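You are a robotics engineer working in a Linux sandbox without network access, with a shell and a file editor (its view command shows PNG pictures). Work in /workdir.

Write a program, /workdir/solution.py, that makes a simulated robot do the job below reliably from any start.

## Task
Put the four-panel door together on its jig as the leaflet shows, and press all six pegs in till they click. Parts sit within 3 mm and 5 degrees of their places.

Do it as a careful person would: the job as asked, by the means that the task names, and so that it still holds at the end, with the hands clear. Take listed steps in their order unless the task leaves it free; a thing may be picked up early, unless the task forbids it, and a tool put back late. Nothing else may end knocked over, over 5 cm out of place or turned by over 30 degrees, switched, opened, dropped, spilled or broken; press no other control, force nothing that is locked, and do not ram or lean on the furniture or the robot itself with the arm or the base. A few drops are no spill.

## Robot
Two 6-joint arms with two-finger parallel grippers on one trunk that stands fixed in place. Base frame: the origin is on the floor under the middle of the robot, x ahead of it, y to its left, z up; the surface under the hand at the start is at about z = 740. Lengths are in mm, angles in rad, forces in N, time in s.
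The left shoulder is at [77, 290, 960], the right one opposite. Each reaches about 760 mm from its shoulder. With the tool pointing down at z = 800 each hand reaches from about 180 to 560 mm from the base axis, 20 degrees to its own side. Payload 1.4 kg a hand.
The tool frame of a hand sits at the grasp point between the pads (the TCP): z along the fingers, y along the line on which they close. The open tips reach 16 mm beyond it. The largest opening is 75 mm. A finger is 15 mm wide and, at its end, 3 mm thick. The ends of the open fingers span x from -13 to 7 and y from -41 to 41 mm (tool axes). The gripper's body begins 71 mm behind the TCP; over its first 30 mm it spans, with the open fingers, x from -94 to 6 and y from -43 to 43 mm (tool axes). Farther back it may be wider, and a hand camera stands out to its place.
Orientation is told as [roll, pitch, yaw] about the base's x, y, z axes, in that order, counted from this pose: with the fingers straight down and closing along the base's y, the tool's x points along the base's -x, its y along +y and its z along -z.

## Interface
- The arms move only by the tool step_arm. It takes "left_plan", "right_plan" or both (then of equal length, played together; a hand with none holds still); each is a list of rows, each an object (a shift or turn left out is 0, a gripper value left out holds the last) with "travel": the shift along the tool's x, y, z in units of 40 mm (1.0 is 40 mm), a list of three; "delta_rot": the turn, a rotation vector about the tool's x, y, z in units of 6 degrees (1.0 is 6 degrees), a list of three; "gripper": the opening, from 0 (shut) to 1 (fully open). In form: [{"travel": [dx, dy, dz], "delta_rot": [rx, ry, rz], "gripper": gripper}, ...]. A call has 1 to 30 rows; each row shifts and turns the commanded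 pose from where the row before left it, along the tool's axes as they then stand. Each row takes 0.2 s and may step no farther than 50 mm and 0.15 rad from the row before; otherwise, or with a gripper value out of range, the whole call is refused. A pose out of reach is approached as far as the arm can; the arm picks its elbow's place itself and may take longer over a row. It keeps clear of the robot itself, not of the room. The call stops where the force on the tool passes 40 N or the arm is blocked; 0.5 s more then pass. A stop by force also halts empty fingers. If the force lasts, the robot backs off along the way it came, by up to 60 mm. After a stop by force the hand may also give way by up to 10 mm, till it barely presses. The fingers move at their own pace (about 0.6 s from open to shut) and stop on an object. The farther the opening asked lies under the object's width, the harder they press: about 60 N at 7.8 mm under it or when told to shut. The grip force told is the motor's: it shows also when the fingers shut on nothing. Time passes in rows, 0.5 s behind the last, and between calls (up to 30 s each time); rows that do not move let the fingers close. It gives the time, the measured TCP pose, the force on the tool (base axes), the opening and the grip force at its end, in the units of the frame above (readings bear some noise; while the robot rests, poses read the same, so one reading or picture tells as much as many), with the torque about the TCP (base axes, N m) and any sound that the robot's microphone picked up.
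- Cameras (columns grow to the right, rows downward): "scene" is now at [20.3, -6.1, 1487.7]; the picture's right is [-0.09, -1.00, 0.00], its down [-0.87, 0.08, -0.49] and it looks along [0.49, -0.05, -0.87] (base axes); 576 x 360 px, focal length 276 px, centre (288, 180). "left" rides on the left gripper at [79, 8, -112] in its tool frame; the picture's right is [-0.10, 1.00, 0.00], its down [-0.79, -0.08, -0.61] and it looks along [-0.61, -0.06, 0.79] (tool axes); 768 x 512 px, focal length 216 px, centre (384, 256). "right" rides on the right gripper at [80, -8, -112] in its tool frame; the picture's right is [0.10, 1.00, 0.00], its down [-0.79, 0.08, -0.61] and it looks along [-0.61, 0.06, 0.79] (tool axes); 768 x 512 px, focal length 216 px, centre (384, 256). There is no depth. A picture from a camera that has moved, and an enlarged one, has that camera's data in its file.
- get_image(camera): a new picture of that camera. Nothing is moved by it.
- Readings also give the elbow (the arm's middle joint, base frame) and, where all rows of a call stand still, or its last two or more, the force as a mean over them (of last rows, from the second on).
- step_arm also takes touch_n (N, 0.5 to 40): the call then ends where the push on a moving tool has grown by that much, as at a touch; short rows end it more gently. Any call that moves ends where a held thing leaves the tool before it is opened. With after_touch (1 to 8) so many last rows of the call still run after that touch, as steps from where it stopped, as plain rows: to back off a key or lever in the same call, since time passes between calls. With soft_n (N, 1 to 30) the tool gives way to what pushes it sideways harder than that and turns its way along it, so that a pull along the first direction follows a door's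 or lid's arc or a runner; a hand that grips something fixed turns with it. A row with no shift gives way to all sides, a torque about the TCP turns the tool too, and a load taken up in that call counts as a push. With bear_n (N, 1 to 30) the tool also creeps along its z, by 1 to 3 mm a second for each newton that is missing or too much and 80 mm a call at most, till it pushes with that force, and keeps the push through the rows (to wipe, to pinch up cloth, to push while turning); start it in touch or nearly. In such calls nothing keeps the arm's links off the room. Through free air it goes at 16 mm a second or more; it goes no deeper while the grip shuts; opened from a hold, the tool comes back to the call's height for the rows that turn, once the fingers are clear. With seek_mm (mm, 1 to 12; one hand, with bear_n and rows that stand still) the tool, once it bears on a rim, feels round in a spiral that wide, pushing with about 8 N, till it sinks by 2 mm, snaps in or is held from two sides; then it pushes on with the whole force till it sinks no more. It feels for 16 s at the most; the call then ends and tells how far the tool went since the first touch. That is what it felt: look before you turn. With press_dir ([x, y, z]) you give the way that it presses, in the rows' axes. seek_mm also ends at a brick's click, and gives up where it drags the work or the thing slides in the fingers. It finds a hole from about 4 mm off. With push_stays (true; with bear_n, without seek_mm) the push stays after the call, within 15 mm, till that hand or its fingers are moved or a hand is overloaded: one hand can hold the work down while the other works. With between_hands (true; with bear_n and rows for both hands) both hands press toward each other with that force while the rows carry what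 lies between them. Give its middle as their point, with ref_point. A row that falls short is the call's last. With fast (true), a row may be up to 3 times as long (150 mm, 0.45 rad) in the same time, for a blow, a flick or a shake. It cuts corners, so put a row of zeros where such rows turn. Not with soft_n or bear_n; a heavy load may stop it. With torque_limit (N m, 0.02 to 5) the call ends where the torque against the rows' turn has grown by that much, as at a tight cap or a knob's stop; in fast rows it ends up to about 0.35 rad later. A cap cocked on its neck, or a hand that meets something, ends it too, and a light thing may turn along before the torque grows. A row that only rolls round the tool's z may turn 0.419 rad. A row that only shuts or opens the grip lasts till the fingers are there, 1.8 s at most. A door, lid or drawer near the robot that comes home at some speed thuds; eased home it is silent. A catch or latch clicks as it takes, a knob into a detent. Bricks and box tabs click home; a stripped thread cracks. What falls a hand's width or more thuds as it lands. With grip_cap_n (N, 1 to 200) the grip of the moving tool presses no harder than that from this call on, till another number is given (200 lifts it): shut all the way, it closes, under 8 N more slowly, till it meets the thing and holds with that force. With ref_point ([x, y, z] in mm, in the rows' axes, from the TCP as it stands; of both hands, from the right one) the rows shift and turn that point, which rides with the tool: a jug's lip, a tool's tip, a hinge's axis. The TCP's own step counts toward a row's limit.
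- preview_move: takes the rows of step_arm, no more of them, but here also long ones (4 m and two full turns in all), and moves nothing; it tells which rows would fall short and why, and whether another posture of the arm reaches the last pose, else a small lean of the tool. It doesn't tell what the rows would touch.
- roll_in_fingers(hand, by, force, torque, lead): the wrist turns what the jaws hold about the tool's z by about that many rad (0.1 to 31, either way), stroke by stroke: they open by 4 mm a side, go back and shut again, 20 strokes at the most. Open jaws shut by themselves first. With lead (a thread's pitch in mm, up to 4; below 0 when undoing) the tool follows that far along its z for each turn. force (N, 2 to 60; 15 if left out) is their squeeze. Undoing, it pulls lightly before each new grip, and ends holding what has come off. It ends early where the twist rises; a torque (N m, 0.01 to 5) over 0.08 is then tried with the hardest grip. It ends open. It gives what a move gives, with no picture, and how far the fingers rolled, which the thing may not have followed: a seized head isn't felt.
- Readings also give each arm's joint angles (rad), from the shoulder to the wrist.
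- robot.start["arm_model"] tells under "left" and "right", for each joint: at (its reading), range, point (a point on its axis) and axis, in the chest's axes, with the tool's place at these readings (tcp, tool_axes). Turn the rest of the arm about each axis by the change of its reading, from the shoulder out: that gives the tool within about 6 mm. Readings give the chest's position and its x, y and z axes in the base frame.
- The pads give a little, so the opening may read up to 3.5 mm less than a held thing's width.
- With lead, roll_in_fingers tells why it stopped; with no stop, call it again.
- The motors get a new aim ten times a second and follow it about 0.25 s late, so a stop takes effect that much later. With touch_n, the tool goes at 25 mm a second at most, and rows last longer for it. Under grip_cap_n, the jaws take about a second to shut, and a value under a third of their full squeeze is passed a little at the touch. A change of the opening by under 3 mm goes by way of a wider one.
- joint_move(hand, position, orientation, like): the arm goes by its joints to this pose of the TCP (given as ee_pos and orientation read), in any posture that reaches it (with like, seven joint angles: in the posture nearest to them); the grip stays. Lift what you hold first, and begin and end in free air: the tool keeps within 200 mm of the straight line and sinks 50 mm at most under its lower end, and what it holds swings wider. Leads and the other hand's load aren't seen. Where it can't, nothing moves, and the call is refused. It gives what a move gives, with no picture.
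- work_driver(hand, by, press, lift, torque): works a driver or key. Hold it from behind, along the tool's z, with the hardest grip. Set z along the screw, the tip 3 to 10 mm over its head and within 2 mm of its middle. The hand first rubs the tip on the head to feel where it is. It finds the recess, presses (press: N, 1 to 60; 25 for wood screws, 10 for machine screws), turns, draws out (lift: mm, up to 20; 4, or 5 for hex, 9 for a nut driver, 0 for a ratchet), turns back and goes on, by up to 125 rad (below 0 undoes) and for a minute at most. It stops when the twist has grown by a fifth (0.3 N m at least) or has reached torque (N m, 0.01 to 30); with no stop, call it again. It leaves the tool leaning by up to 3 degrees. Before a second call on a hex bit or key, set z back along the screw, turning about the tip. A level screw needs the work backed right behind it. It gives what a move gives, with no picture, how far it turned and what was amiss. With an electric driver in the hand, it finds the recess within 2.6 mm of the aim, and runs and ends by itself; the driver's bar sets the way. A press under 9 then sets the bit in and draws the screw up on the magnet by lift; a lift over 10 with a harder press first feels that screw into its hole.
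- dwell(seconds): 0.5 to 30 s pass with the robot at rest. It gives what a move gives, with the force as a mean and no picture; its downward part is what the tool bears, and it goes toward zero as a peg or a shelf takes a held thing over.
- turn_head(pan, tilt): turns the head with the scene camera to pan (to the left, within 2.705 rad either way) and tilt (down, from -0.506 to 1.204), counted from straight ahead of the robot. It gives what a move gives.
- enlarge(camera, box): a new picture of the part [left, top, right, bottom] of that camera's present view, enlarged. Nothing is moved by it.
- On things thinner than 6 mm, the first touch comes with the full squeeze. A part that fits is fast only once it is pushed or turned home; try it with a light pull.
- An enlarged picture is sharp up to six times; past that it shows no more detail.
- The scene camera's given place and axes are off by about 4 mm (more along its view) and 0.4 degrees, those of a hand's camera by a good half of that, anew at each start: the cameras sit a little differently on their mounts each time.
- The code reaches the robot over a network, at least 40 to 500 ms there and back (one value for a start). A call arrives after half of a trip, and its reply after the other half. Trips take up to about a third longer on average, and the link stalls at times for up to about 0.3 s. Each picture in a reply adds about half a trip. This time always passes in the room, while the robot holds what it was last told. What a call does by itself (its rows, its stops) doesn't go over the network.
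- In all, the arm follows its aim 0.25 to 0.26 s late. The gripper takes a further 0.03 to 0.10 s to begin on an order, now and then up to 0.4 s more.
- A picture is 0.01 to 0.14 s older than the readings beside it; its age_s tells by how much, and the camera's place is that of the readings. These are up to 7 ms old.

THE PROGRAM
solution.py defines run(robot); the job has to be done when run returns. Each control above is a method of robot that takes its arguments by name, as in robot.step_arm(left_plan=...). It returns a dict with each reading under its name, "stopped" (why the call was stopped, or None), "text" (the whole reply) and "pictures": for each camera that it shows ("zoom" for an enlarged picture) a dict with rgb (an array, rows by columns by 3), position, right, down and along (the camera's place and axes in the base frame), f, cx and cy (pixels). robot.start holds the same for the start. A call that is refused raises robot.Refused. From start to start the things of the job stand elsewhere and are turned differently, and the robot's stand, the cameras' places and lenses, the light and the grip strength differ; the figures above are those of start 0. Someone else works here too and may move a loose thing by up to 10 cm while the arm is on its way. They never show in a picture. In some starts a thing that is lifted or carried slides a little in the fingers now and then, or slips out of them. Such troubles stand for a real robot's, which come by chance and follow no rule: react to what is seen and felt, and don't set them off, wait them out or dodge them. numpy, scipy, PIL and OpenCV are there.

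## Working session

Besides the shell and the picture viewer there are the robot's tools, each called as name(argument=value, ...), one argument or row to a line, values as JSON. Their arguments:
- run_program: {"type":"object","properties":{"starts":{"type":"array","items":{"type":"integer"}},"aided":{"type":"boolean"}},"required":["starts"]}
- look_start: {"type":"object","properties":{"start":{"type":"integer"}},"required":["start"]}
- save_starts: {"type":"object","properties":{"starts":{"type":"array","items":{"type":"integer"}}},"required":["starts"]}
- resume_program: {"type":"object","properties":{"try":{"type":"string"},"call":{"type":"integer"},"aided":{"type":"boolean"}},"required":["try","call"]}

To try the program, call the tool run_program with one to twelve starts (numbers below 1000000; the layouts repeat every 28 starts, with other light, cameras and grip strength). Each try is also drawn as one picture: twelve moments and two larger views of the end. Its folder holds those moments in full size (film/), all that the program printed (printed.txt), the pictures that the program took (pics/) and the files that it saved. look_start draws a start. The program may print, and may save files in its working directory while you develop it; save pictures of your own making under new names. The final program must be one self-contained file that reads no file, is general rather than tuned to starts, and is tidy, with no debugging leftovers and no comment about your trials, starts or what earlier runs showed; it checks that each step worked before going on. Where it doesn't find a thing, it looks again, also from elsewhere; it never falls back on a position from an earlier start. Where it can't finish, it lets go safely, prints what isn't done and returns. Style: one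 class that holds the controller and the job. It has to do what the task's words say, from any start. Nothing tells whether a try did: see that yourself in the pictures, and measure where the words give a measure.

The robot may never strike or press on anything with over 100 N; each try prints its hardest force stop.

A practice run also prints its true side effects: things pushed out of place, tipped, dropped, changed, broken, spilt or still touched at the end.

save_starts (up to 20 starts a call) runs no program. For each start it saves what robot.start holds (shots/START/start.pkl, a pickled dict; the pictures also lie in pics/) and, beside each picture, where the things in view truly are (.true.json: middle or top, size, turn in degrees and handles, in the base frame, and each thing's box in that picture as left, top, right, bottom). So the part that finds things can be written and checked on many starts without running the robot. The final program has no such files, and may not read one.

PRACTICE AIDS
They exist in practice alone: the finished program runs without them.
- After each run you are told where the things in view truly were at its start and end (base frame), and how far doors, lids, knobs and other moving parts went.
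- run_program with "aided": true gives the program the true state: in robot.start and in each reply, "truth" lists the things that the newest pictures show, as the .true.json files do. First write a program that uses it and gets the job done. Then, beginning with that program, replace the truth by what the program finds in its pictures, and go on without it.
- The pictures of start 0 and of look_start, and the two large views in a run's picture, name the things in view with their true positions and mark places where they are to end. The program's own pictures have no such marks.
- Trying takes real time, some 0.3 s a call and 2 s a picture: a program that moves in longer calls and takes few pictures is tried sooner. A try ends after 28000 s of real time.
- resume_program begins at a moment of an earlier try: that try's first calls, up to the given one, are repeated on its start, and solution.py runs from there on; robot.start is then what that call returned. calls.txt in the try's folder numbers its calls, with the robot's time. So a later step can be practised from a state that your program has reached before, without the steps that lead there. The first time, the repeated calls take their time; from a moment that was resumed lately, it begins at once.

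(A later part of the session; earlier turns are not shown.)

```bash
cd /workdir; cat src/00_head.py src/10_init.py src/20_vision.py
```

```text
"""Assemble the four-panel door on its jig and peg it.

Every part is found by fitting its edges to the pictures. The hand cameras are
located against the jig and the parts in the same way, so all moves are made in
one frame that does not depend on the arms' own readings.
"""
import itertools
from types import SimpleNamespace

import cv2
import numpy as np
from scipy.linalg import block_diag
from scipy.ndimage import gaussian_filter, map_coordinates
from scipy.spatial.transform import Rotation

HANDS = ("left", "right")
TABLE_Z = 740.0
BOARD, THICK = 8.0, 17.8
DOOR_TOP = BOARD + THICK
PEG_LENGTH, PEG_RADIUS, PEG_ROUND = 34.0, 4.0, 2.6
RAIL_PITCH = 112.0
HOLE_INSET, HOLE_DEPTH = 9.3, 14.0
RACK_PITCH = 36.0
RAIL_END, TENON_SIDE, TONGUE_SIDE = 76.7, 10.9, 44.2
# The parts in the leaflet's order, with the places of their middles on the jig.
STAGES = [[(kind, x, y) for y in ys] for kind, x, ys in (
    ("rail", -55.7, (0, RAIL_PITCH, -RAIL_PITCH)), ("panel", -22.7, (56, -56)), ("muntin", -55.7, (56, -56)),
    ("panel", -88.7, (56, -56)), ("stile", -127.7, (0,)))]
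SLOTS = sum(STAGES, [])
HOLES = [("peg", x, y) for x in (HOLE_INSET, -111.4 - HOLE_INSET) for y in (RAIL_PITCH, 0, -RAIL_PITCH)]

# The arms: shoulder offset, upper arm, forearm and its kink, wrist link, TCP from the wrist centre.
SHOULDER, UPPER_ARM, FOREARM, KINK, WRIST_LINK = 20.0, 264.0, 252.2, 0.2402, 74.0
TOOL = np.array([44.0, 0, 166.4])
# The robot's stand (front, side, top), and balls round the hand (middle and radius) that keep clear of it.
STAND = np.array([135, 417, 893])
BALLS = np.array([(-43, 26, -123, 78), (-43, -26, -123, 78), (66, 0, -165, 42), (-35, 0, -43, 80)])
DOWN = np.diag([-1.0, 1, -1, 1])
# The joints: how far they trail a command backward and forward, their least step, their play.
LAG = np.array([[-4, -15, -6, -8, -8, -7], [4, 9, 6, 8, 8, 7]]) * 1e-3
LEAST_TURN = np.array([1.5, 3, 4, 3.5, 2.5, 2.5]) * 1e-3
BACKLASH = .002
STIFFNESS = np.array([80, 80, 80, 10, 10, 10]) * 1e3
JOINT_OFFSET = np.array([.012, .02, .02, .05, .04, .04])
CRUISE_Z = 840.0
SPARE_OPENING = 15
LEVER = np.array([1, 1, 1, 150, 150, 150])

# The cells in which the table is mapped, at half the height of the parts.
CELL = 2.5
TABLE_MAP = np.stack(np.broadcast_arrays(np.arange(100, 900, CELL)[:, None], np.arange(-820, 820, CELL), TABLE_Z + 9), -1)

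# How far a thing's pose is doubted, in its own axes. A rail on the jig swings about its tenon.
RESTING = np.diag([2, 2, 0, 0, 0, .02])
TOUCHED = np.diag([4, 4, 0, 0, 0, .08])
SWINGS = np.diag([1.5, .5, 0, 0, 0, .025])
SWINGS[1, 5] = -62 * SWINGS[5, 5]
STANDS = np.diag([1.5, 1.5, 0, 0, 0, 0])
PINCHED = np.diag([.4, .6, 1.5, .01, .02, 0])
HELD = np.diag([2, 1.5, 1, .01, .02, .02])

# Materials: log(R/G), log(B/G) and log(G), in light that shows the gripper neutral.
TABLE, MAT, WOOD, ORANGE, FENCE, RACK, PEG, METAL, HOLE, GRIPPER = range(10)
COLOUR = np.array([[-.09, -.15, 0], [.18, -.19, -.75], [.18, -.30, 0], [.33, -.78, -.15],
                   [.19, -.36, -.25], [.17, -.33, -.65], [.40, -.28, -.95], [.08, -.04, -1.0],
                   [.20, -.35, -.8], [0, 0, -1.05]])
SPREAD = np.array([[.05, .06], [.05, .06], [.06, .10], [.08, .18], [.06, .10], [.08, .13],
                   [.13, .13], [.10, .10], [.20, .25], [.05, .06]])


class Setback(Exception):
    """A step didn't work out and has to be planned anew."""


def pose(xyz=(0, 0, 0), turn=(0, 0, 0)):
    """A 4x4 pose from a position and a rotation vector."""
    T = np.eye(4)
    T[:3, :3] = Rotation.from_rotvec(np.array(turn, float)).as_matrix()
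    T[:3, 3] = xyz
    return T


def flat(x, y, z=0.0, yaw=0.0):
    return pose((x, y, z), (0, 0, yaw))


def flats(x, y, z, yaw):
    """Many level poses at once."""
    x, y, z, yaw = np.broadcast_arrays(x, y, z, yaw)
    c, s, o = np.cos(yaw), np.sin(yaw), np.zeros(x.shape)
    return np.stack([c, -s, o, x, s, c, o, y, o, o, o + 1, z, o, o, o, o + 1], -1).reshape(*x.shape, 4, 4)


def inv(T):
    return np.linalg.inv(T)


def apply(T, points):
    return np.asarray(points, float) @ T[:3, :3].T + T[:3, 3]


def yaw_of(T):
    return np.arctan2(T[1, 0] - T[0, 1], T[0, 0] + T[1, 1])


def wrap(angle):
    return (angle + np.pi) % (2 * np.pi) - np.pi


def unit(v):
    return v / (np.linalg.norm(v, axis=-1, keepdims=True) + 1e-12)


def twist(A, B):
    """Shift and rotation vector that lead from pose A to pose B, in base axes."""
    return np.r_[B[:3, 3] - A[:3, 3], Rotation.from_matrix(B[:3, :3] @ A[:3, :3].T).as_rotvec()]


def moved(T, change):
    """Pose T shifted and turned about its own origin, in base axes."""
    out = pose(T[:3, 3] + change[:3], change[3:] if len(change) > 3 else (0, 0, 0))
    out[:3, :3] = out[:3, :3] @ T[:3, :3]
    return out


def thing(kind, T, doubt=None, rides=False):
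    return SimpleNamespace(kind=kind, pose=T, doubt=doubt, rides=rides, found=0, shown=0,
                           groove=None, placed=None)


def grasp_pose(x, y, yaw, tilt, clear=3.5):
    """The TCP over (x, y), the fingers leaning by tilt toward yaw, their tips clear of z = 0."""
    z = clear + 16 * np.cos(tilt) + max(6.5 * np.sin(tilt), -5 * np.sin(tilt))
    return flat(x, y, z, yaw) @ pose(turn=(0, -tilt, 0)) @ DOWN


def peg_grasp(tilt):
    """The TCP that holds an upright peg near its top, the fingers leaning toward its x."""
    T = pose(turn=(0, -tilt, 0)) @ DOWN
    return moved(T, (0, 0, PEG_LENGTH - 4) - apply(T, (.5, 0, 8)))


def grasps(width, heading, offsets):
    """The ways to grip a part across its width, and what each costs."""
    table = [(d, heading + turn, tilt) for d in offsets for turn in (0, np.pi) for tilt in np.arange(-.4, .85, .1)]
    return SimpleNamespace(
        width=width, cost=np.array([abs(d - offsets[0]) / 30 + (tilt - .3) ** 2 * 4 for d, _, tilt in table]),
        handy=[k for k, (d, _, tilt) in enumerate(table) if d in (offsets[0], offsets[-1]) and round(tilt * 10) % 2],
        poses=np.array([grasp_pose(d * np.cos(yaw), d * np.sin(yaw), yaw, tilt) for d, yaw, tilt in table]))


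def block(material, lower, z0, z1, upper=None):
    """A solid between two rectangles (x0, x1, y0, y1) at heights z0 and z1."""
    corners = [(r[i], r[j], z) for r, z in ((lower, z0), (upper or lower, z1))
               for i, j in ((0, 2), (1, 2), (1, 3), (0, 3))]
    return material, np.array(corners, float)


def centred(a, b):
    return -a / 2, a / 2, -b / 2, b / 2


def shape(blocks, holes=()):
    """Face planes and edge samples of a thing made of blocks, with round holes on top."""
    faces = ((0, 3, 2, 1), (4, 5, 6, 7), (0, 1, 5, 4), (1, 2, 6, 5), (2, 3, 7, 6), (3, 0, 4, 7))
    planes, edges = [], []
    for _, c in blocks:
        normals = [unit(np.cross(c[f[2]] - c[f[0]], c[f[3]] - c[f[1]])) for f in faces]
        planes.append([np.r_[n, -n @ c[list(f)].mean(0)] for n, f in zip(normals, faces)])
        for (f, n), (g, m) in itertools.combinations(zip(faces, normals), 2):
            ends = sorted(set(f) & set(g))
            if len(ends) == 2:
                a, b = c[ends]
                length = np.linalg.norm(b - a)
                count = int(length / min(1.5 + length / 60, 5))
                edges += [np.r_[a + (b - a) * (k + .5) / count, unit(b - a), n, m] for k in range(count)]
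    ring = np.linspace(0, 2 * np.pi, 14, endpoint=False)
    rims = [(x + r * np.cos(a), y + r * np.sin(a), z, -np.sin(a), np.cos(a), 0)
            for x, y, z, r in holes for a in ring]
    corners = np.vstack([c for _, c in blocks])
    return SimpleNamespace(planes=np.array(planes), materials=np.array([m for m, _ in blocks]),
                           edges=np.array(edges), rims=np.array(rims).reshape(-1, 6),
                           corners=corners, radius=np.linalg.norm(corners, axis=1).max())


def stile_holes(x, z):
    return [(x, k * RAIL_PITCH, z, 4.05) for k in (-1, 0, 1)]


# Parts lie with x pointing the way they are slid in; a one-sided rail has its groove at +y.
# The jig's origin is on the table, under the middle of the fixed stile's grooved face.
SHAPES = {
    "jig": shape([block(MAT, (-174, 54.5, -150, 150), 0, BOARD),
                  block(WOOD, (0, 34.1, -129, 129), BOARD, DOOR_TOP),
                  block(FENCE, (34.1, 52.5, -134.7, 134.7), BOARD, DOOR_TOP + .3),
                  block(METAL, (23.8, 51, 48.5, 63.5), DOOR_TOP + .3, 31.8),
                  block(METAL, (23.8, 51, -63.5, -48.5), DOOR_TOP + .3, 31.8)],
                 stile_holes(HOLE_INSET, DOOR_TOP)),
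    "rack": shape([block(RACK, centred(227.6, 27.7), 0, 15.2)]),
    "stile": shape([block(WOOD, centred(34.1, 258), 0, THICK)], stile_holes(17 - HOLE_INSET, THICK)),
    "rail": shape([block(WOOD, centred(109.2, 33.7), 0, THICK), block(WOOD, centred(153.4, 21.8), 6.6, 11.3)],
                  [(x, 0, 11.3, 4.4) for x in (-65, 65)]),
    "muntin": shape([block(WOOD, centred(21.7, 77), 0, THICK), block(WOOD, centred(9.3, 88.2), 6.6, 11.3)]),
    "panel": shape([block(ORANGE, centred(54.7, 88.5), 6.8, 11.2),
                    block(ORANGE, centred(41, 75), 11.2, THICK, centred(27, 60)),
                    block(ORANGE, centred(27, 60), 0, 6.8, centred(41, 75))]),
    "peg": shape([block(PEG, centred(4.4, 4.4), 1, PEG_LENGTH - 1)]),
    "room for a peg": shape([block(PEG, centred(24, 24), 0, PEG_LENGTH)]),
    "finger": shape([block(GRIPPER, (-32, 8, -1, 9), -10, 18, (-6, 8, -1, 4)),
                     block(GRIPPER, (-70, 13, 2, 27), -62, -10, (-32, 8, -1, 9)),
                     block(GRIPPER, (-70, 13, 2, 27), -100, -62)]),
    "palm": shape([block(GRIPPER, (-94, 8, -48, 48), -220, -60)]),
}

GRASPS = {"rail": grasps(33.7, 0, (-8, 10, -25, 28, -45)), "stile": grasps(34.1, np.pi / 2, (0, -30, -56, 30, 56)),
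          "panel": grasps(54.7, np.pi / 2, (0, -12, 12, -24, -34)), "muntin": grasps(21.7, np.pi / 2, (0, -14, 14, -30))}

PEG_TILTS = np.arange(.1, .9, .05)
POKE_LEANS = np.arange(-.3, 1.1, .075)
FRICTION_ANGLE = .65

# Points of a finger (y from its pad) and of the hand's body, in tool axes.
FINGER = np.array([(6.5, 3.5, 13), (-5, 3.5, 13), (6.5, 0, 13), (-5, 0, 13), (6.5, 5, 0), (-18, 5, 0), (-18, 0, 0),
                   (6.5, 10, -20), (-35, 10, -20)])
BODY = np.array([(x, side * y, z) for side in (-1, 0, 1)
                 for x, y, z in ((98, 28, -97), (113, 28, -117), (60, 28, -85), (-94, 43, -71), (6, 43, -71))])
class DoorAssembly:
    """Controller and job."""

    def __init__(self, robot):
        self.robot = robot
        self.things = []
        self.clicks = self.surveys = 0
        self.arms = {}
        for name in HANDS:
            model = robot.start["arm_model"][name]
            self.arms[name] = SimpleNamespace(
                name=name, side=1 if name == "right" else -1, limits=np.delete(model["range"], 2, 0),
                base=np.r_[model["point"][0][:2], 0] + robot.start["chest position"], read=None,
                lag=LAG.copy(), way=np.zeros(6, int), slack=np.zeros(6),
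                looks=[], travelled=0.0, held=None, grasp=None, heading=0.0, parked=False)
        self.note(robot.start)
        self.gains = {name: self.colour_cast(p["rgb"]) for name, p in robot.start["pictures"].items()}
        for arm in self.arms.values():
            arm.command = arm.read.copy()
            arm.mount = inv(arm.read) @ self.camera_pose(robot.start["pictures"][arm.name])

    def note(self, reply):
        """Take over the readings of a reply."""
        for name, arm in self.arms.items():
            read = pose(reply[name + "_ee_pos"])
            read[:3, :3] = Rotation.from_euler("xyz", reply[name + "_orientation"]).as_matrix() @ DOWN[:3, :3]
            q = self.joints(arm, read)[0]
            if arm.read is not None:
                arm.travelled += np.linalg.norm(twist(arm.read, read) * LEVER)
                arm.slack = np.clip(arm.slack + (q - arm.q) / BACKLASH, -1, 1)
            arm.read, arm.q = read, q
            arm.width = reply[name + "_gripper_width"]
            arm.force = np.array(reply[name + "_wrist_force"])
        self.clicks += any(sound in reply["text"].partition("heard:")[2] for sound in ("snap", "click"))
        return reply

    # ---------------------------------------------------------------- fitting pictures

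    @staticmethod
    def camera_pose(picture):
        T = np.eye(4)
        T[:3, :3] = Rotation.from_matrix(
            np.stack([picture[k] for k in ("right", "down", "along")], 1)).as_matrix()
        T[:3, 3] = picture["position"]
        return T

    @staticmethod
    def project(picture, camera, points):
        p = (np.asarray(points, float) - camera[:3, 3]) @ camera[:3, :3]
        return p[..., :2] / np.maximum(p[..., 2:], 1) * picture["f"] + (picture["cx"], picture["cy"])

    @staticmethod
    def rays(picture, camera, pixels):
        d = (np.asarray(pixels, float) - (picture["cx"], picture["cy"])) / picture["f"]
        return np.concatenate([d, np.ones_like(d[..., :1])], -1) @ camera[:3, :3].T

    @staticmethod
    def sample(image, pixels):
        """Image values at pixel positions of any array shape."""
        at = (np.asarray(pixels) - .5).astype(np.float32).reshape(-1, 2)
        grid = np.resize(at, (len(at) // 1024 + 1, 1024, 2))
        out = cv2.remap(image, grid, None, cv2.INTER_LINEAR, borderMode=cv2.BORDER_REPLICATE)
        return out.reshape(-1, *image.shape[2:])[:len(at)].reshape(*np.shape(pixels)[:-1], *image.shape[2:])

    @staticmethod
    def chroma(rgb):
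        log = np.log(np.maximum(rgb, 0) + 2)
        return np.stack([log[..., 0] - log[..., 1], log[..., 2] - log[..., 1], log[..., 1]], -1)

    @staticmethod
    def mismatch(colour, material):
        """Squared distance of a chroma from a material's."""
        return (((colour[..., :2] - COLOUR[material, :2]) / SPREAD[material]) ** 2).sum(-1)

    def colour_cast(self, rgb):
        """Channel gains that bring the table, the largest greenish area, to its own colour."""
        colour = self.chroma(cv2.blur(rgb, (5, 5)).astype(np.float32))[::3, ::3].reshape(-1, 3)
        colour = colour[(colour[:, 2] > 4.0) & (colour[:, 2] < 5.45)]
        green = colour[(colour[:, 0] + .6 * colour[:, 1] < -.09) & (colour[:, 0] < .06)]
        a, b = np.median(green[:, :2], 0) - COLOUR[TABLE, :2] if len(green) > 100 else (0, 0)
        return np.exp([-a, 0, -b]).astype(np.float32)

    @staticmethod
    def cast(origin, directions, things):
        """Depth, material, face normal and owner of what each ray meets first."""
        with np.errstate(divide="ignore", invalid="ignore"):
            depth = np.where(directions[:, 2] < 0, (TABLE_Z - origin[2]) / directions[:, 2], 1e5)
            material, owner = np.full(len(depth), TABLE), np.full(len(depth), -1)
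            normal = np.tile([0., 0, 1], (len(depth), 1))
            along = unit(directions)
            for index, thing in enumerate(things):
                form = SHAPES[thing.kind]
                corners = apply(thing.pose, form.corners) - origin
                middle = corners.mean(0)
                size = ((corners - middle) ** 2).sum(1).max()
                near = np.flatnonzero(middle @ middle - (along @ middle) ** 2 < size)
                for plane, stuff in zip(form.planes @ inv(thing.pose), form.materials):
                    rate = directions[near] @ plane[:, :3].T
                    t = -(plane[:, :3] @ origin + plane[:, 3]) / rate
                    entries = np.where(rate < 0, t, -np.inf)
                    enter, leave = entries.max(1), np.where(rate >= 0, t, np.inf).min(1)
                    hit = (enter < leave) & (enter > 0) & (enter < depth[near])
                    at = near[hit]
                    depth[at], material[at], owner[at] = enter[hit], stuff, index
                    normal[at] = unit(plane[entries[hit].argmax(1), :3])
        return depth, material, normal, owner

    @staticmethod
    def peg_outline(peg, eye):
        """Points and directions along both sides of a peg and round its ends."""
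        axis, rows = peg.pose[:3, 2], []
        sides = [(h, a) for h in np.arange(4, PEG_LENGTH - 3, 1.3) for a in (0, np.pi)]
        ends = [(h, sign * a) for h, sign in ((PEG_ROUND, -1), (PEG_LENGTH - PEG_ROUND, 1)) for a in np.linspace(.5, 2.64, 11)]
        for height, angle in sides + ends:
            view = unit(peg.pose[:3, 3] + axis * height - eye)
            side = unit(np.cross(axis, view))
            out = side * np.cos(angle) + np.cross(view, side) * np.sin(angle)
            rim = unit(out - axis * (out @ axis)) * (PEG_RADIUS - PEG_ROUND) + out * PEG_ROUND
            rows.append(np.r_[peg.pose[:3, 3] + axis * height + rim, np.cross(view, out)])
        return np.array(rows)

    def expected_edges(self, picture, camera, things, tracked):
        """The edge points of the tracked things that should show, and what lies on either side."""
        eye, rows = camera[:3, 3], []
        for index, thing in enumerate(things):
            if not any(thing is t for t in tracked):
                continue
            form, R = SHAPES[thing.kind], thing.pose[:3, :3]
            if thing.kind == "peg":
                outline = self.peg_outline(thing, eye)
                rows.append(np.c_[outline, np.tile([index, PEG], (len(outline), 1))])
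                continue
            view = apply(inv(thing.pose), eye) - form.edges[:, :3]
            facing = ((view * form.edges[:, 6:9]).sum(1) > 0) | ((view * form.edges[:, 9:]).sum(1) > 0)
            for part, inner in ((form.edges[facing], -1), (form.rims, HOLE)):
                rows.append(np.c_[apply(thing.pose, part[:, :3]), part[:, 3:6] @ R.T,
                                  np.tile([index, inner], (len(part), 1))])
        rows = np.vstack(rows)
        pixel = self.project(picture, camera, rows[:, :3])
        depth = (rows[:, :3] - eye) @ camera[:3, 2]
        size = np.array(picture["rgb"].shape[1::-1])
        keep = (depth > 30) & (pixel > 5).all(1) & (pixel < size - 5).all(1)
        rows, pixel, depth = rows[keep], pixel[keep], depth[keep]
        point, owner, inner = rows[:, :3], rows[:, 6].astype(int), rows[:, 7].astype(int)
        along = self.project(picture, camera, point + .1 * rows[:, 3:6]) - pixel
        across = unit(along)[:, ::-1] * (1, -1)
        step = (.5 * picture["f"] / depth)[:, None] * across
        hits = [self.cast(eye, self.rays(picture, camera, pixel + s * step), things) for s in (-1, 1)]
        (d0, m0, n0, o0), (d1, m1, n1, o1) = hits
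        own0, own1 = (o0 == owner) & (abs(d0 - depth) < 4), (o1 == owner) & (abs(d1 - depth) < 4)
        shows = (own0 | own1) & (np.minimum(d0, d1) > depth - 3)
        shows = np.where(inner == PEG, np.minimum(d0, d1) > depth - 4.5, shows)
        m0, m1 = np.where(inner == PEG, PEG, m0), np.where(inner == HOLE, HOLE, m1)
        m0, m1 = np.where(inner == HOLE, WOOD, m0), np.where((inner == HOLE) & ~own0, WOOD, m1)
        slope = n1[:, 2] - n0[:, 2]
        keep = shows & (m0 != GRIPPER) & (m1 != GRIPPER) & ((m0 != m1) | (abs(slope) > .5))
        keep &= (np.linalg.norm(along, axis=1) * depth / picture["f"] > .03) & (np.maximum(d0, d1) < 3e3)
        keep &= (m0 != m1) | (m0 == WOOD) | (m0 == ORANGE) | (m0 == RACK)
        step_up = COLOUR[m1, 2] - COLOUR[m0, 2] + .45 * slope
        return SimpleNamespace(point=point[keep], pixel=pixel[keep], across=across[keep], owner=owner[keep],
                               before=m0[keep], after=m1[keep], step=step_up[keep])

    def match_edges(self, picture, edges, reach):
        """Offset of each expected edge along its normal, and the trust in it."""
        pitch = max(1.0, reach / 10)
        image = cv2.GaussianBlur(picture["image"], (0, 0), .7 * pitch)
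        offsets = np.arange(-round(reach / pitch) - 4, round(reach / pitch) + 5) * pitch
        line = edges.pixel[:, None] + offsets[None, :, None] * edges.across[:, None]
        aside = edges.across[:, None, ::-1] * (1, -1) * 1.3 * pitch
        profile = sum(self.sample(image, line + k * aside) for k in (-1, 0, 1)) / 3
        opponent = profile @ np.array([[.33, 2.5, 0], [.34, -2.5, -1.5], [.33, 0, 1.5]], np.float32)
        slope = np.linalg.norm(opponent[:, 4:-2] - opponent[:, 2:-4], axis=-1)
        left, peak, right = slope[:, :-2], slope[:, 1:-1], slope[:, 2:]
        before = self.chroma(profile[:, :-8] + profile[:, 1:-7] + profile[:, 2:-6])
        after = self.chroma(profile[:, 6:-2] + profile[:, 7:-1] + profile[:, 8:])
        crease = (edges.before == edges.after)[:, None]
        rise = after[..., 2] - before[..., 2]
        cost = self.mismatch(before, edges.before[:, None]) + self.mismatch(after, edges.after[:, None])
        cost += ((rise - edges.step[:, None]) / .35) ** 2
        cost += 20 * (crease & (rise * np.sign(edges.step[:, None]) < .07))
        contrast = peak / (profile[:, 4:-4].mean(-1) + 15)
        score = 2 * np.log(contrast + 1e-3) - cost / 2 - 1.5 * (offsets[4:-4] / reach) ** 2
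        score[(peak < left) | (peak < right)] = -1e3
        best = np.arange(len(score)), score.argmax(1)
        bend = np.minimum(left[best] + right[best] - 2 * peak[best], -1e-3)
        offset = offsets[4:-4][best[1]] + pitch * np.clip((left[best] - right[best]) / (2 * bend), -.5, .5)
        trust = np.clip(contrast[best] / .15 - .25, 0, 1) * np.clip((16 - cost[best]) / 8, 0, 1)
        return offset, trust * (score[best] > -100) * np.where(crease[:, 0], .5, 1)

    def likeness(self, picture, blur):
        """One map for each material: how much each pixel looks like it."""
        colour = self.chroma(cv2.GaussianBlur(picture["image"], (0, 0), 1.0))
        maps = np.stack([np.exp(-self.mismatch(colour, m) / 2 - ((colour[..., 2] - 4.9 - COLOUR[m, 2]) / .45) ** 2 / 2)
                         / SPREAD[m].prod() for m in range(len(COLOUR))], -1)
        maps[..., HOLE] = 0
        maps[..., WOOD] += maps[..., FENCE]
        maps[..., FENCE] = 0
        maps /= maps.sum(-1, keepdims=True) + .5
        maps[..., FENCE] = maps[..., WOOD]
        return cv2.GaussianBlur(maps.astype(np.float32), (0, 0), blur)

    def aim_roughly(self, picture, camera, things, tracked, pivot, span):
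        """Turn the camera about the pivot, up to span rad, till the outlines fall into place."""
        edges = self.expected_edges(picture, camera, things, tracked)
        pick = np.flatnonzero((edges.before != edges.after) & (edges.after != HOLE))
        if len(pick) < 20:
            return camera
        pick = pick[::len(pick) // 300 + 1]
        point, across = edges.point[pick], edges.across[pick]
        for width, blur in ((span, 2.5), (span / 4, 1.5)):
            maps = self.likeness(picture, blur)
            height, length = maps.shape[:2]
            steps = np.linspace(-width, width, 15)
            turns = np.array(list(itertools.product(steps, steps, steps[1::2])))
            local = np.einsum("kji,nj->kni", Rotation.from_rotvec(turns).as_matrix(), point - pivot) + pivot
            pixel, score = self.project(picture, camera, local), 0
            for side, own, other in ((-1, edges.before, edges.after), (1, edges.after, edges.before)):
                at = np.clip(pixel + side * 1.6 * blur * across, 0, (length - 1, height - 1)).astype(int)
                score += (maps[at[..., 1], at[..., 0], own[pick]] - maps[at[..., 1], at[..., 0], other[pick]]).mean(1)
            best = turns[np.argmax(score - .03 * ((turns / span) ** 2).sum(1))]
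            camera = pose(pivot, best) @ pose(-pivot) @ camera
        return camera

    def fit(self, pictures, camera, doubt, things, tracked, reaches=(12, 6, 3, 2)):
        """Refine the camera and the tracked things; each gets the share of its edges that was found.

        doubt is a square root of the camera's covariance (mm and rad, base axes). A thing's own doubt
        is in its own axes, or None where it is known. Things that ride on the hand follow the camera.
        """
        free = [t for t in tracked if t.doubt is not None]
        scale = block_diag(doubt, *[t.doubt for t in free])
        total, H = np.zeros(len(scale)), np.eye(len(scale))
        for reach in reaches:
            found = []
            for picture in pictures:
                edges = self.expected_edges(picture, camera, things, tracked)
                if len(edges.point):
                    span = reach * max(1, picture.get("zoom", 1) ** .7)
                    offset, edges.trust = self.match_edges(picture, edges, span)
                    edges.target = (edges.pixel * edges.across).sum(1) + offset
                    edges.local = np.array([apply(inv(t.pose), edges.point) for t in things])[
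                        edges.owner, np.arange(len(offset))]
                    edges.picture, edges.noise = picture, span / reach * .5
                    found.append(edges)
            if not found:
                break
            for tight in (.7, .5, .35, .3):
                H, g = np.eye(len(scale)), -total
                for edges in found:
                    J, edges.error = self.edge_errors(edges, camera, things, free)
                    weight = edges.trust / (1 + (edges.error / (2 * edges.noise * reach * tight)) ** 2) ** 2
                    J = J @ scale
                    H += J.T @ (J * weight[:, None]) / (2 * edges.noise) ** 2
                    g -= J.T @ (weight * edges.error) / (2 * edges.noise) ** 2
                step = np.linalg.solve(H, g)
                total, change = total + step, scale @ step
                shift = moved(camera, change[:6]) @ inv(camera)
                camera = shift @ camera
                for k, thing in enumerate(free, 1):
                    thing.pose = thing.pose @ pose(change[6 * k:6 * k + 3], change[6 * k + 3:6 * k + 6])
                for thing in things:
                    if thing.rides:
                        thing.pose = shift @ thing.pose
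        spread = np.sqrt(np.diag(scale @ np.linalg.solve(H, scale.T)))
        for k, thing in enumerate(free, 1):
            thing.spread = spread[6 * k:6 * k + 6]
        for index, thing in enumerate(things):
            good = [((abs(e.error) < 2.5 * e.noise) & (e.trust > .2))[(e.owner == index) & (e.before != e.after)]
                    for e in found]
            thing.shown, thing.found = sum(len(k) for k in good), sum(int(k.sum()) for k in good)
        return SimpleNamespace(camera=camera, spread=spread[:6], edges=found)

    def edge_errors(self, edges, camera, things, free):
        """Distances of the model's edge points from the picture's edges, and their derivatives."""
        poses = np.array([t.pose for t in things])[edges.owner]
        arm = np.einsum("nij,nj->ni", poses[:, :3, :3], edges.local) + poses[:, :3, 3] - camera[:3, 3]
        p = arm @ camera[:3, :3]
        lateral = (edges.across * p[:, :2]).sum(1) / p[:, 2]
        picture = edges.picture
        error = lateral * picture["f"] + edges.across @ (picture["cx"], picture["cy"]) - edges.target
        pull = (np.c_[edges.across, -lateral] * picture["f"] / p[:, 2:]) @ camera[:3, :3].T
        J = np.zeros((len(arm), 6 + 6 * len(free)))
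        still = ~np.array([t.rides for t in things])[edges.owner]
        J[:, :6] = -np.c_[pull, np.cross(arm, pull)] * still[:, None]
        for k, thing in enumerate(free, 1):
            own = edges.owner == next(i for i, t in enumerate(things) if t is thing)
            push = pull[own] @ thing.pose[:3, :3]
            J[own, 6 * k:6 * k + 6] = np.c_[push, np.cross(edges.local[own], push)]
        return J, error
```

```bash
cd /workdir; cat src/30_kin.py src/40_motion.py src/50_look.py
```

```text
    # ---------------------------------------------------------------- arm geometry

    @staticmethod
    def forward(arm, q):
        """TCP pose at joint angles q."""
        s = arm.side
        steps = (pose(arm.base, (0, 0, s * q[0])), pose((SHOULDER, 0, 0), (0, q[1], 0)),
                 pose((0, 0, UPPER_ARM), (0, q[2] - KINK, 0)), pose((0, 0, FOREARM), (0, q[3] + KINK, 0)),
                 pose((0, 0, WRIST_LINK), (s * (q[4] - np.pi / 2), 0, 0)), pose(turn=(0, 0, s * q[5])), pose(TOOL))
        return np.linalg.multi_dot(steps)

    def jacobian(self, arm, q):
        here = self.forward(arm, q)
        return np.array([twist(here, self.forward(arm, q + d)) for d in np.eye(6) * 1e-4]).T * 1e4

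    @staticmethod
    def joints(arm, T, offset=0):
        """Joint angles for TCP poses, and how far (rad) they stay from the arm's limits."""
        s = arm.side
        wrist = T[..., :3, 3] - T[..., :3, :3] @ TOOL - arm.base
        azimuth = np.arctan2(wrist[..., 1], wrist[..., 0])
        c, n = np.cos(azimuth)[..., None], np.sin(azimuth)[..., None]
        ahead, aside, above = c * T[..., 0, :3] + n * T[..., 1, :3], c * T[..., 1, :3] - n * T[..., 0, :3], T[..., 2, :3]
        lean = np.arctan2(ahead[..., 2], above[..., 2]) % (2 * np.pi)
        across = np.cos(lean)[..., None] * ahead - np.sin(lean)[..., None] * above
        out = np.hypot(wrist[..., 0], wrist[..., 1]) - SHOULDER - WRIST_LINK * np.sin(lean)
        up = wrist[..., 2] - WRIST_LINK * np.cos(lean)
        span = np.hypot(out, up)
        bend = np.arccos(np.clip((span ** 2 - UPPER_ARM ** 2 - FOREARM ** 2) / (2 * UPPER_ARM * FOREARM), -1, 1))
        lift = np.arctan2(out, up) - np.arctan2(FOREARM * np.sin(bend), UPPER_ARM + FOREARM * np.cos(bend))
        q = np.stack([s * azimuth, lift, bend + KINK, lean - lift - bend - KINK,
                      np.arccos(np.clip(s * aside[..., 2], -1, 1)), s * np.arctan2(-across[..., 1], across[..., 0])], -1)
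        room = np.minimum(q - offset - arm.limits[:, 0], arm.limits[:, 1] - q + offset).min(-1)
        balls = np.einsum("...ij,mj->...mi", T[..., :3, :3], BALLS[:, :3]) + T[..., None, :3, 3]
        balls[..., 1] = abs(balls[..., 1])
        stand = (np.linalg.norm(np.maximum(balls - STAND, 0), axis=-1) - BALLS[:, 3]).min(-1) - 6
        return q, np.minimum(room, np.minimum(UPPER_ARM + FOREARM - span, stand) / 150)

    def error_basis(self, arm, read, travelled):
        """How the offsets of the tool, the joints and the base show at the TCP."""
        q = self.joints(arm, read)[0]
        J, R = self.jacobian(arm, q), read[:3, :3]
        basis = np.c_[block_diag(1.5 * R, .01 * R), JOINT_OFFSET * J, .015 * J[:, 1:4] * np.sin(np.cumsum(q[1:4])),
                      .002 * J * np.clip(arm.slack + (q - arm.q) / BACKLASH, -1, 1), np.diag([8, 8, 1.5, .003, .006, .006])]
        return SimpleNamespace(q=q, basis=basis, local=.003 * J, travelled=travelled)

    def hand_error(self, arm, read):
        """Mean and covariance of the twist from a read pose to the true one, learnt from the looks."""
        looks = arm.looks[-30:]
        ahead = np.linalg.norm(twist(arm.read, read) * LEVER)
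        points = looks + [self.error_basis(arm, read, arm.travelled + ahead)]
        basis, local = np.vstack([p.basis for p in points]), np.vstack([p.local for p in points])
        q, way = np.array([p.q for p in points]), np.array([p.travelled for p in points])
        alike = np.exp(-((q[:, None] - q) ** 2).sum(-1) / (2 * .5 ** 2))
        recent = np.exp(-abs(way[:, None] - way) / 200)
        K = basis @ basis.T + local @ local.T * np.kron(alike, np.ones((6, 6)))
        K += np.kron(recent + .003 * np.eye(len(points)), np.diag([1, 1, .7, .004, .004, .004]) ** 2)
        if not looks:
            return np.zeros(6), K
        gain = np.linalg.solve(K[:-6, :-6], K[:-6, -6:]).T
        return gain @ np.concatenate([p.error for p in looks]), K[-6:, -6:] - gain @ K[:-6, -6:]

    def tool(self, arm):
        """Where the TCP truly is."""
        return moved(arm.read, self.hand_error(arm, arm.read)[0])

    def aim(self, arm, goal):
        """The pose to be read when the TCP is truly at the goal."""
        read = goal
        for _ in range(3):
            read = moved(goal, -self.hand_error(arm, read)[0])
        return read

    # ---------------------------------------------------------------- moving

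    def play(self, arm, poses, grip=None, **options):
        """Send commanded poses, a row each. Returns the reply of the last call."""
        rows, last = [], arm.command
        for T in poses:
            start, change = last, twist(last, T)
            count = int(max(np.linalg.norm(change[:3]) / 48, np.linalg.norm(change[3:]) / .145)) + 1
            for k in range(1, count + 1):
                step, last = inv(last) @ moved(start, change * k / count), moved(start, change * k / count)
                rows.append({"travel": (step[:3, 3] / 40).tolist(),
                             "delta_rot": (Rotation.from_matrix(step[:3, :3]).as_rotvec(degrees=True) / 6).tolist()})
        if grip is not None:
            rows[0]["gripper"] = float(np.clip(grip / 75, 0, 1))
        for k in range(0, len(rows), 30):
            reply = self.note(self.robot.step_arm(**{arm.name + "_plan": rows[k:k + 30]}, **options))
            if reply["stopped"]:
                arm.command = arm.read.copy()
                return reply
        arm.command = last
        return reply

    def follow(self, arm, path, free=True, **options):
        """Lead the joints along a path, ahead of their friction. In free air their lag is learnt."""
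        rest, poses, joint = arm.q, [], np.arange(6)
        for q in path:
            turns = abs(q - rest) > LEAST_TURN
            arm.way, rest = np.where(turns, q > rest, arm.way), np.where(turns, q, rest)
            poses.append(self.forward(arm, q + arm.lag[arm.way, joint]))
        far = abs(rest - arm.q) > .01
        reply = self.play(arm, poses, **options)
        miss = np.linalg.norm(twist(arm.read, self.forward(arm, path[-1])) * LEVER)
        if reply["stopped"] or miss > (20 if free else 45):
            arm.command = arm.read.copy()
            raise Setback("the %s arm was held up" % arm.name)
        if free:
            arm.lag[arm.way, joint] += .4 * far * (path[-1] - arm.q)
            arm.lag = np.clip(arm.lag, LAG - .018, LAG + .018)
        return reply

    def line(self, arm, start, end, stride):
        """Joint angles along the straight line between two read poses, easing in at the end."""
        change = twist(start, end)
        length = np.linalg.norm(change * LEVER * (1, 1, 1, 2, 2, 2))
        shares = np.linspace(0, 1, int(length / stride) + 2)[1:]
        if length * shares[0] > 8:
            shares = np.insert(shares, -1, 1 - 3 / length)
        return [self.joints(arm, moved(start, change * share))[0] for share in shares]

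    def glide(self, arm, *goals, stride=20, **options):
        """Move in straight lines through true poses."""
        stops = [arm.read] + [self.aim(arm, goal) for goal in goals]
        return self.follow(arm, [q for a, b in zip(stops, stops[1:]) for q in self.line(arm, a, b, stride)], **options)

    def settle(self, arm, goal, within=1.0, tries=4):
        """Nudge the TCP till it rests at a true pose. Returns how far off it stays."""
        target = self.aim(arm, goal)
        for _ in range(tries):
            if not within < np.linalg.norm(twist(arm.read, target) * LEVER) < 10:
                break
            self.play(arm, [moved(arm.command, twist(arm.read, target))])
        return np.linalg.norm(twist(arm.read, target) * LEVER)

    def press(self, arm, force):
        """Bear straight down with this force, by the joints' own springiness."""
        q = arm.q - force * self.jacobian(arm, arm.q)[2] / STIFFNESS
        self.play(arm, [self.forward(arm, q + .7 * arm.lag[(q > arm.q).astype(int), np.arange(6)])] * 2)

    def raised(self, arm, T, z=CRUISE_Z):
        """The pose lifted to a height, drawn toward the arm's base where it would be out of reach."""
        T = moved(T, [0, 0, max(z - T[2, 3], 0)])
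        inward = unit((arm.base - T[:3, 3]) * (1, 1, 0))
        options = [moved(T, inward * d) for d in range(0, 90, 6)]
        return max(options, key=lambda option: min(self.joints(arm, option)[1], .06))

    def above(self, arm, goal, height):
        """A true pose within reach, so much higher than the goal."""
        read = self.aim(arm, goal)
        return moved(goal, self.raised(arm, read, read[2, 3] + height)[:3, 3] - read[:3, 3])

    def travel(self, arm, goal, grip=None):
        """Go to a true pose over everything that lies on the table."""
        target = self.aim(arm, goal)
        up, over = self.raised(arm, arm.read), self.raised(arm, target)
        a, b = self.joints(arm, up)[0], self.joints(arm, over)[0]
        count = int(max(abs(b - a) / (.07, .08, .1, .1, .1, .13))) + 1
        swing = [self.forward(arm, a + (b - a) * k / count) for k in range(1, count + 1)]
        path = (self.line(arm, arm.read, up, 25) + [self.joints(arm, self.raised(arm, T))[0] for T in swing]
                + self.line(arm, over, target, 20))
        return self.follow(arm, path, grip=grip)

    def set_grip(self, arm, width, **options):
        return self.play(arm, [arm.command], grip=width, **options)

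    def park(self, arm):
        self.travel(arm, pose((190, -arm.side * 520, 1000)) @ DOWN)
        arm.parked = True

    # ---------------------------------------------------------------- looking

    def picture(self, name, whole=None, camera=None, around=None, zoom=1):
        """A new picture, or an enlarged one of the part of a whole picture around a point."""
        if whole is None:
            picture = dict(self.robot.get_image(camera=name)["pictures"][name])
        else:
            size = np.array(whole["rgb"].shape[1::-1])
            corner = np.clip(self.project(whole, camera, around) - size / zoom / 2, 0, size - size / zoom)
            reply = self.robot.enlarge(camera=name, box=np.r_[corner, corner + size / zoom].tolist())
            picture = dict(reply["pictures"]["zoom"], zoom=zoom)
        picture["image"] = picture["rgb"].astype(np.float32) * self.gains[name]
        return picture

    def eye_from_fingertips(self, arm):
        """Where the hand's camera sits on the tool, by how it sees the open fingertips; None if unclear."""
        picture = self.picture(arm.name, self.robot.start["pictures"][arm.name], arm.mount, (6, 0, 10), 4)
        ys, zs = np.arange(-11, 11, .15), np.arange(2, 30, .15)
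        A, b = np.zeros((3, 3)), np.zeros(3)
        for side in (-1, 1):
            tip = np.array([6.2, side * (arm.width / 2 + 1.65), 15.3])
            grid = np.stack(np.broadcast_arrays(tip[0], tip[1] + ys[None], zs[:, None]), -1)
            patch = self.sample(picture["image"], self.project(picture, arm.mount, grid))
            patch = cv2.GaussianBlur(patch, (0, 0), 1.5).mean(-1)
            ground, finger = np.median(patch[-20:]), np.percentile(patch[:20], 8)
            labels = cv2.connectedComponents((patch < (ground + finger) / 2).astype(np.uint8))[1]
            if finger > .8 * ground or not labels[0].any():
                return None
            rows, columns = np.nonzero(labels == np.bincount(labels[0][labels[0] > 0]).argmax())
            end = rows > rows.max() - 12
            if not 120 < end.sum() < 360 or rows.max() > len(zs) - 20:
                return None
            ray = unit((tip[0], tip[1] + ys[columns[end]].mean(), zs[np.sort(rows)[-8]]) - arm.mount[:3, 3])
            A += np.eye(3) - np.outer(ray, ray)
            b += tip - ray * (ray @ tip)
        eye = np.linalg.solve(A, b)
        return eye if np.linalg.norm(eye - arm.mount[:3, 3]) < 10 else None

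    def calibrate(self, arm):
        """Place the hand's camera, from two views of the fingertips that agree."""
        eyes = []
        for k in range(8):
            self.travel(arm, pose((200 + 30 * (k % 2), -arm.side * (300 + 25 * k), 980)) @ DOWN, grip=75)
            eye = self.eye_from_fingertips(arm)
            if eye is not None:
                alike = [other for other in eyes if np.linalg.norm(other - eye) < .8]
                eyes.append(eye)
                if alike:
                    eyes = [eye, alike[0]]
                    break
        self.trace("eyes", k, np.array(eyes).reshape(-1, 3) - arm.mount[:3, 3])
        if eyes:
            arm.mount[:3, 3] = np.median(eyes, 0)
        self.park(arm)

    @staticmethod
    def hand(arm, tool, rides=True):
        """The fingers and the gripper's body, which hide part of every view."""
        jaw = pose((0, arm.width / 2, 0))
        return [thing("finger", tool @ jaw, rides=rides), thing("palm", tool, rides=rides),
                thing("finger", tool @ np.diag([1.0, -1, 1, 1]) @ jaw, rides=rides)]

    @staticmethod
    def doubt_of(t):
        """How a thing that is looked for may have moved."""
        if t.kind == "peg":
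            return PINCHED if t.rides else STANDS
        return HELD if t.rides else SWINGS if t.kind == "rail" and t.placed else TOUCHED

    def look(self, arm, targets=(), around=None, zoom=3, learn=True):
        """Locate the hand, what it holds and the things near it. Returns the TCP's pose, or None."""
        error, covariance = self.hand_error(arm, arm.read)
        tool = moved(arm.read, error)
        lever = np.eye(6)
        lever[:3, 3:] = np.cross(tool[:3, :3] @ arm.mount[:3, 3], np.eye(3))
        doubt = lever @ np.linalg.cholesky(covariance + np.diag([1, 1, 1, .004, .004, .004]) ** 2)
        if arm.held:
            arm.held.pose = tool @ arm.grasp
        pictures = [self.picture(arm.name)]
        if around is not None:
            pictures.append(self.picture(arm.name, pictures[0], tool @ arm.mount, around, zoom))
        near = [t for t in self.things if np.linalg.norm(t.pose[:2, 3] - tool[:2, 3]) < (420 if t.doubt is None else 300)]
        before = [(t.pose, t.doubt) for t in near]
        rough = np.sqrt(covariance.diagonal()[3:].max())
        for span in (0, .05) if rough < .015 else (.14 if rough > .03 else .05,):
            camera = tool @ arm.mount
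            for t, (T, own) in zip(near, before):
                sought = any(t is k for k in targets) or t.rides and t.kind != "peg"
                t.pose, t.doubt = T, self.doubt_of(t) if sought else None if t.rides else own
            scene = near + self.hand(arm, tool)
            if span:
                camera = self.aim_roughly(pictures[0], camera, scene, [t for t in near if not t.rides], tool[:3, 3], span)
                for t in scene:
                    t.pose = camera @ inv(tool @ arm.mount) @ t.pose if t.rides else t.pose
            result = self.fit(pictures, camera, doubt * (2 if span else 1), scene, near,
                              (12, 8, 5, 3, 2) if span else (12, 6, 3, 2) if targets else (7, 4, 2))
            sure = [t for t in near if self.seen(t) and not t.rides]
            worked = sum(t.found for t in sure) > max(40, .35 * sum(t.shown for t in near if not t.rides))
            if worked and all(self.seen(t) or t.shown < 20 for t in targets):
                break
        self.trace("look", arm, pictures, result, near, worked, twist(tool, result.camera @ inv(arm.mount)))
        for t, (T, own) in zip(near, before):
            wanted = t.rides or any(t is k for k in targets)
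            wanted |= not t.placed and np.linalg.norm(T[:2, 3] - tool[:2, 3]) < 170
            t.pose, t.doubt = t.pose if worked and wanted and self.seen(t) else T, own
        if not worked:
            return None
        tool = result.camera @ inv(arm.mount)
        if arm.held:
            arm.grasp = inv(tool) @ arm.held.pose if self.seen(arm.held) else arm.grasp
            arm.held.pose = tool @ arm.grasp
        if learn:
            arm.looks.append(self.error_basis(arm, arm.read, arm.travelled))
            arm.looks[-1].error = twist(arm.read, tool)
        return tool

    @staticmethod
    def seen(t):
        """Whether the last fit found a thing where it was looked for."""
        return t.found >= 10 and t.found > .5 * t.shown
```

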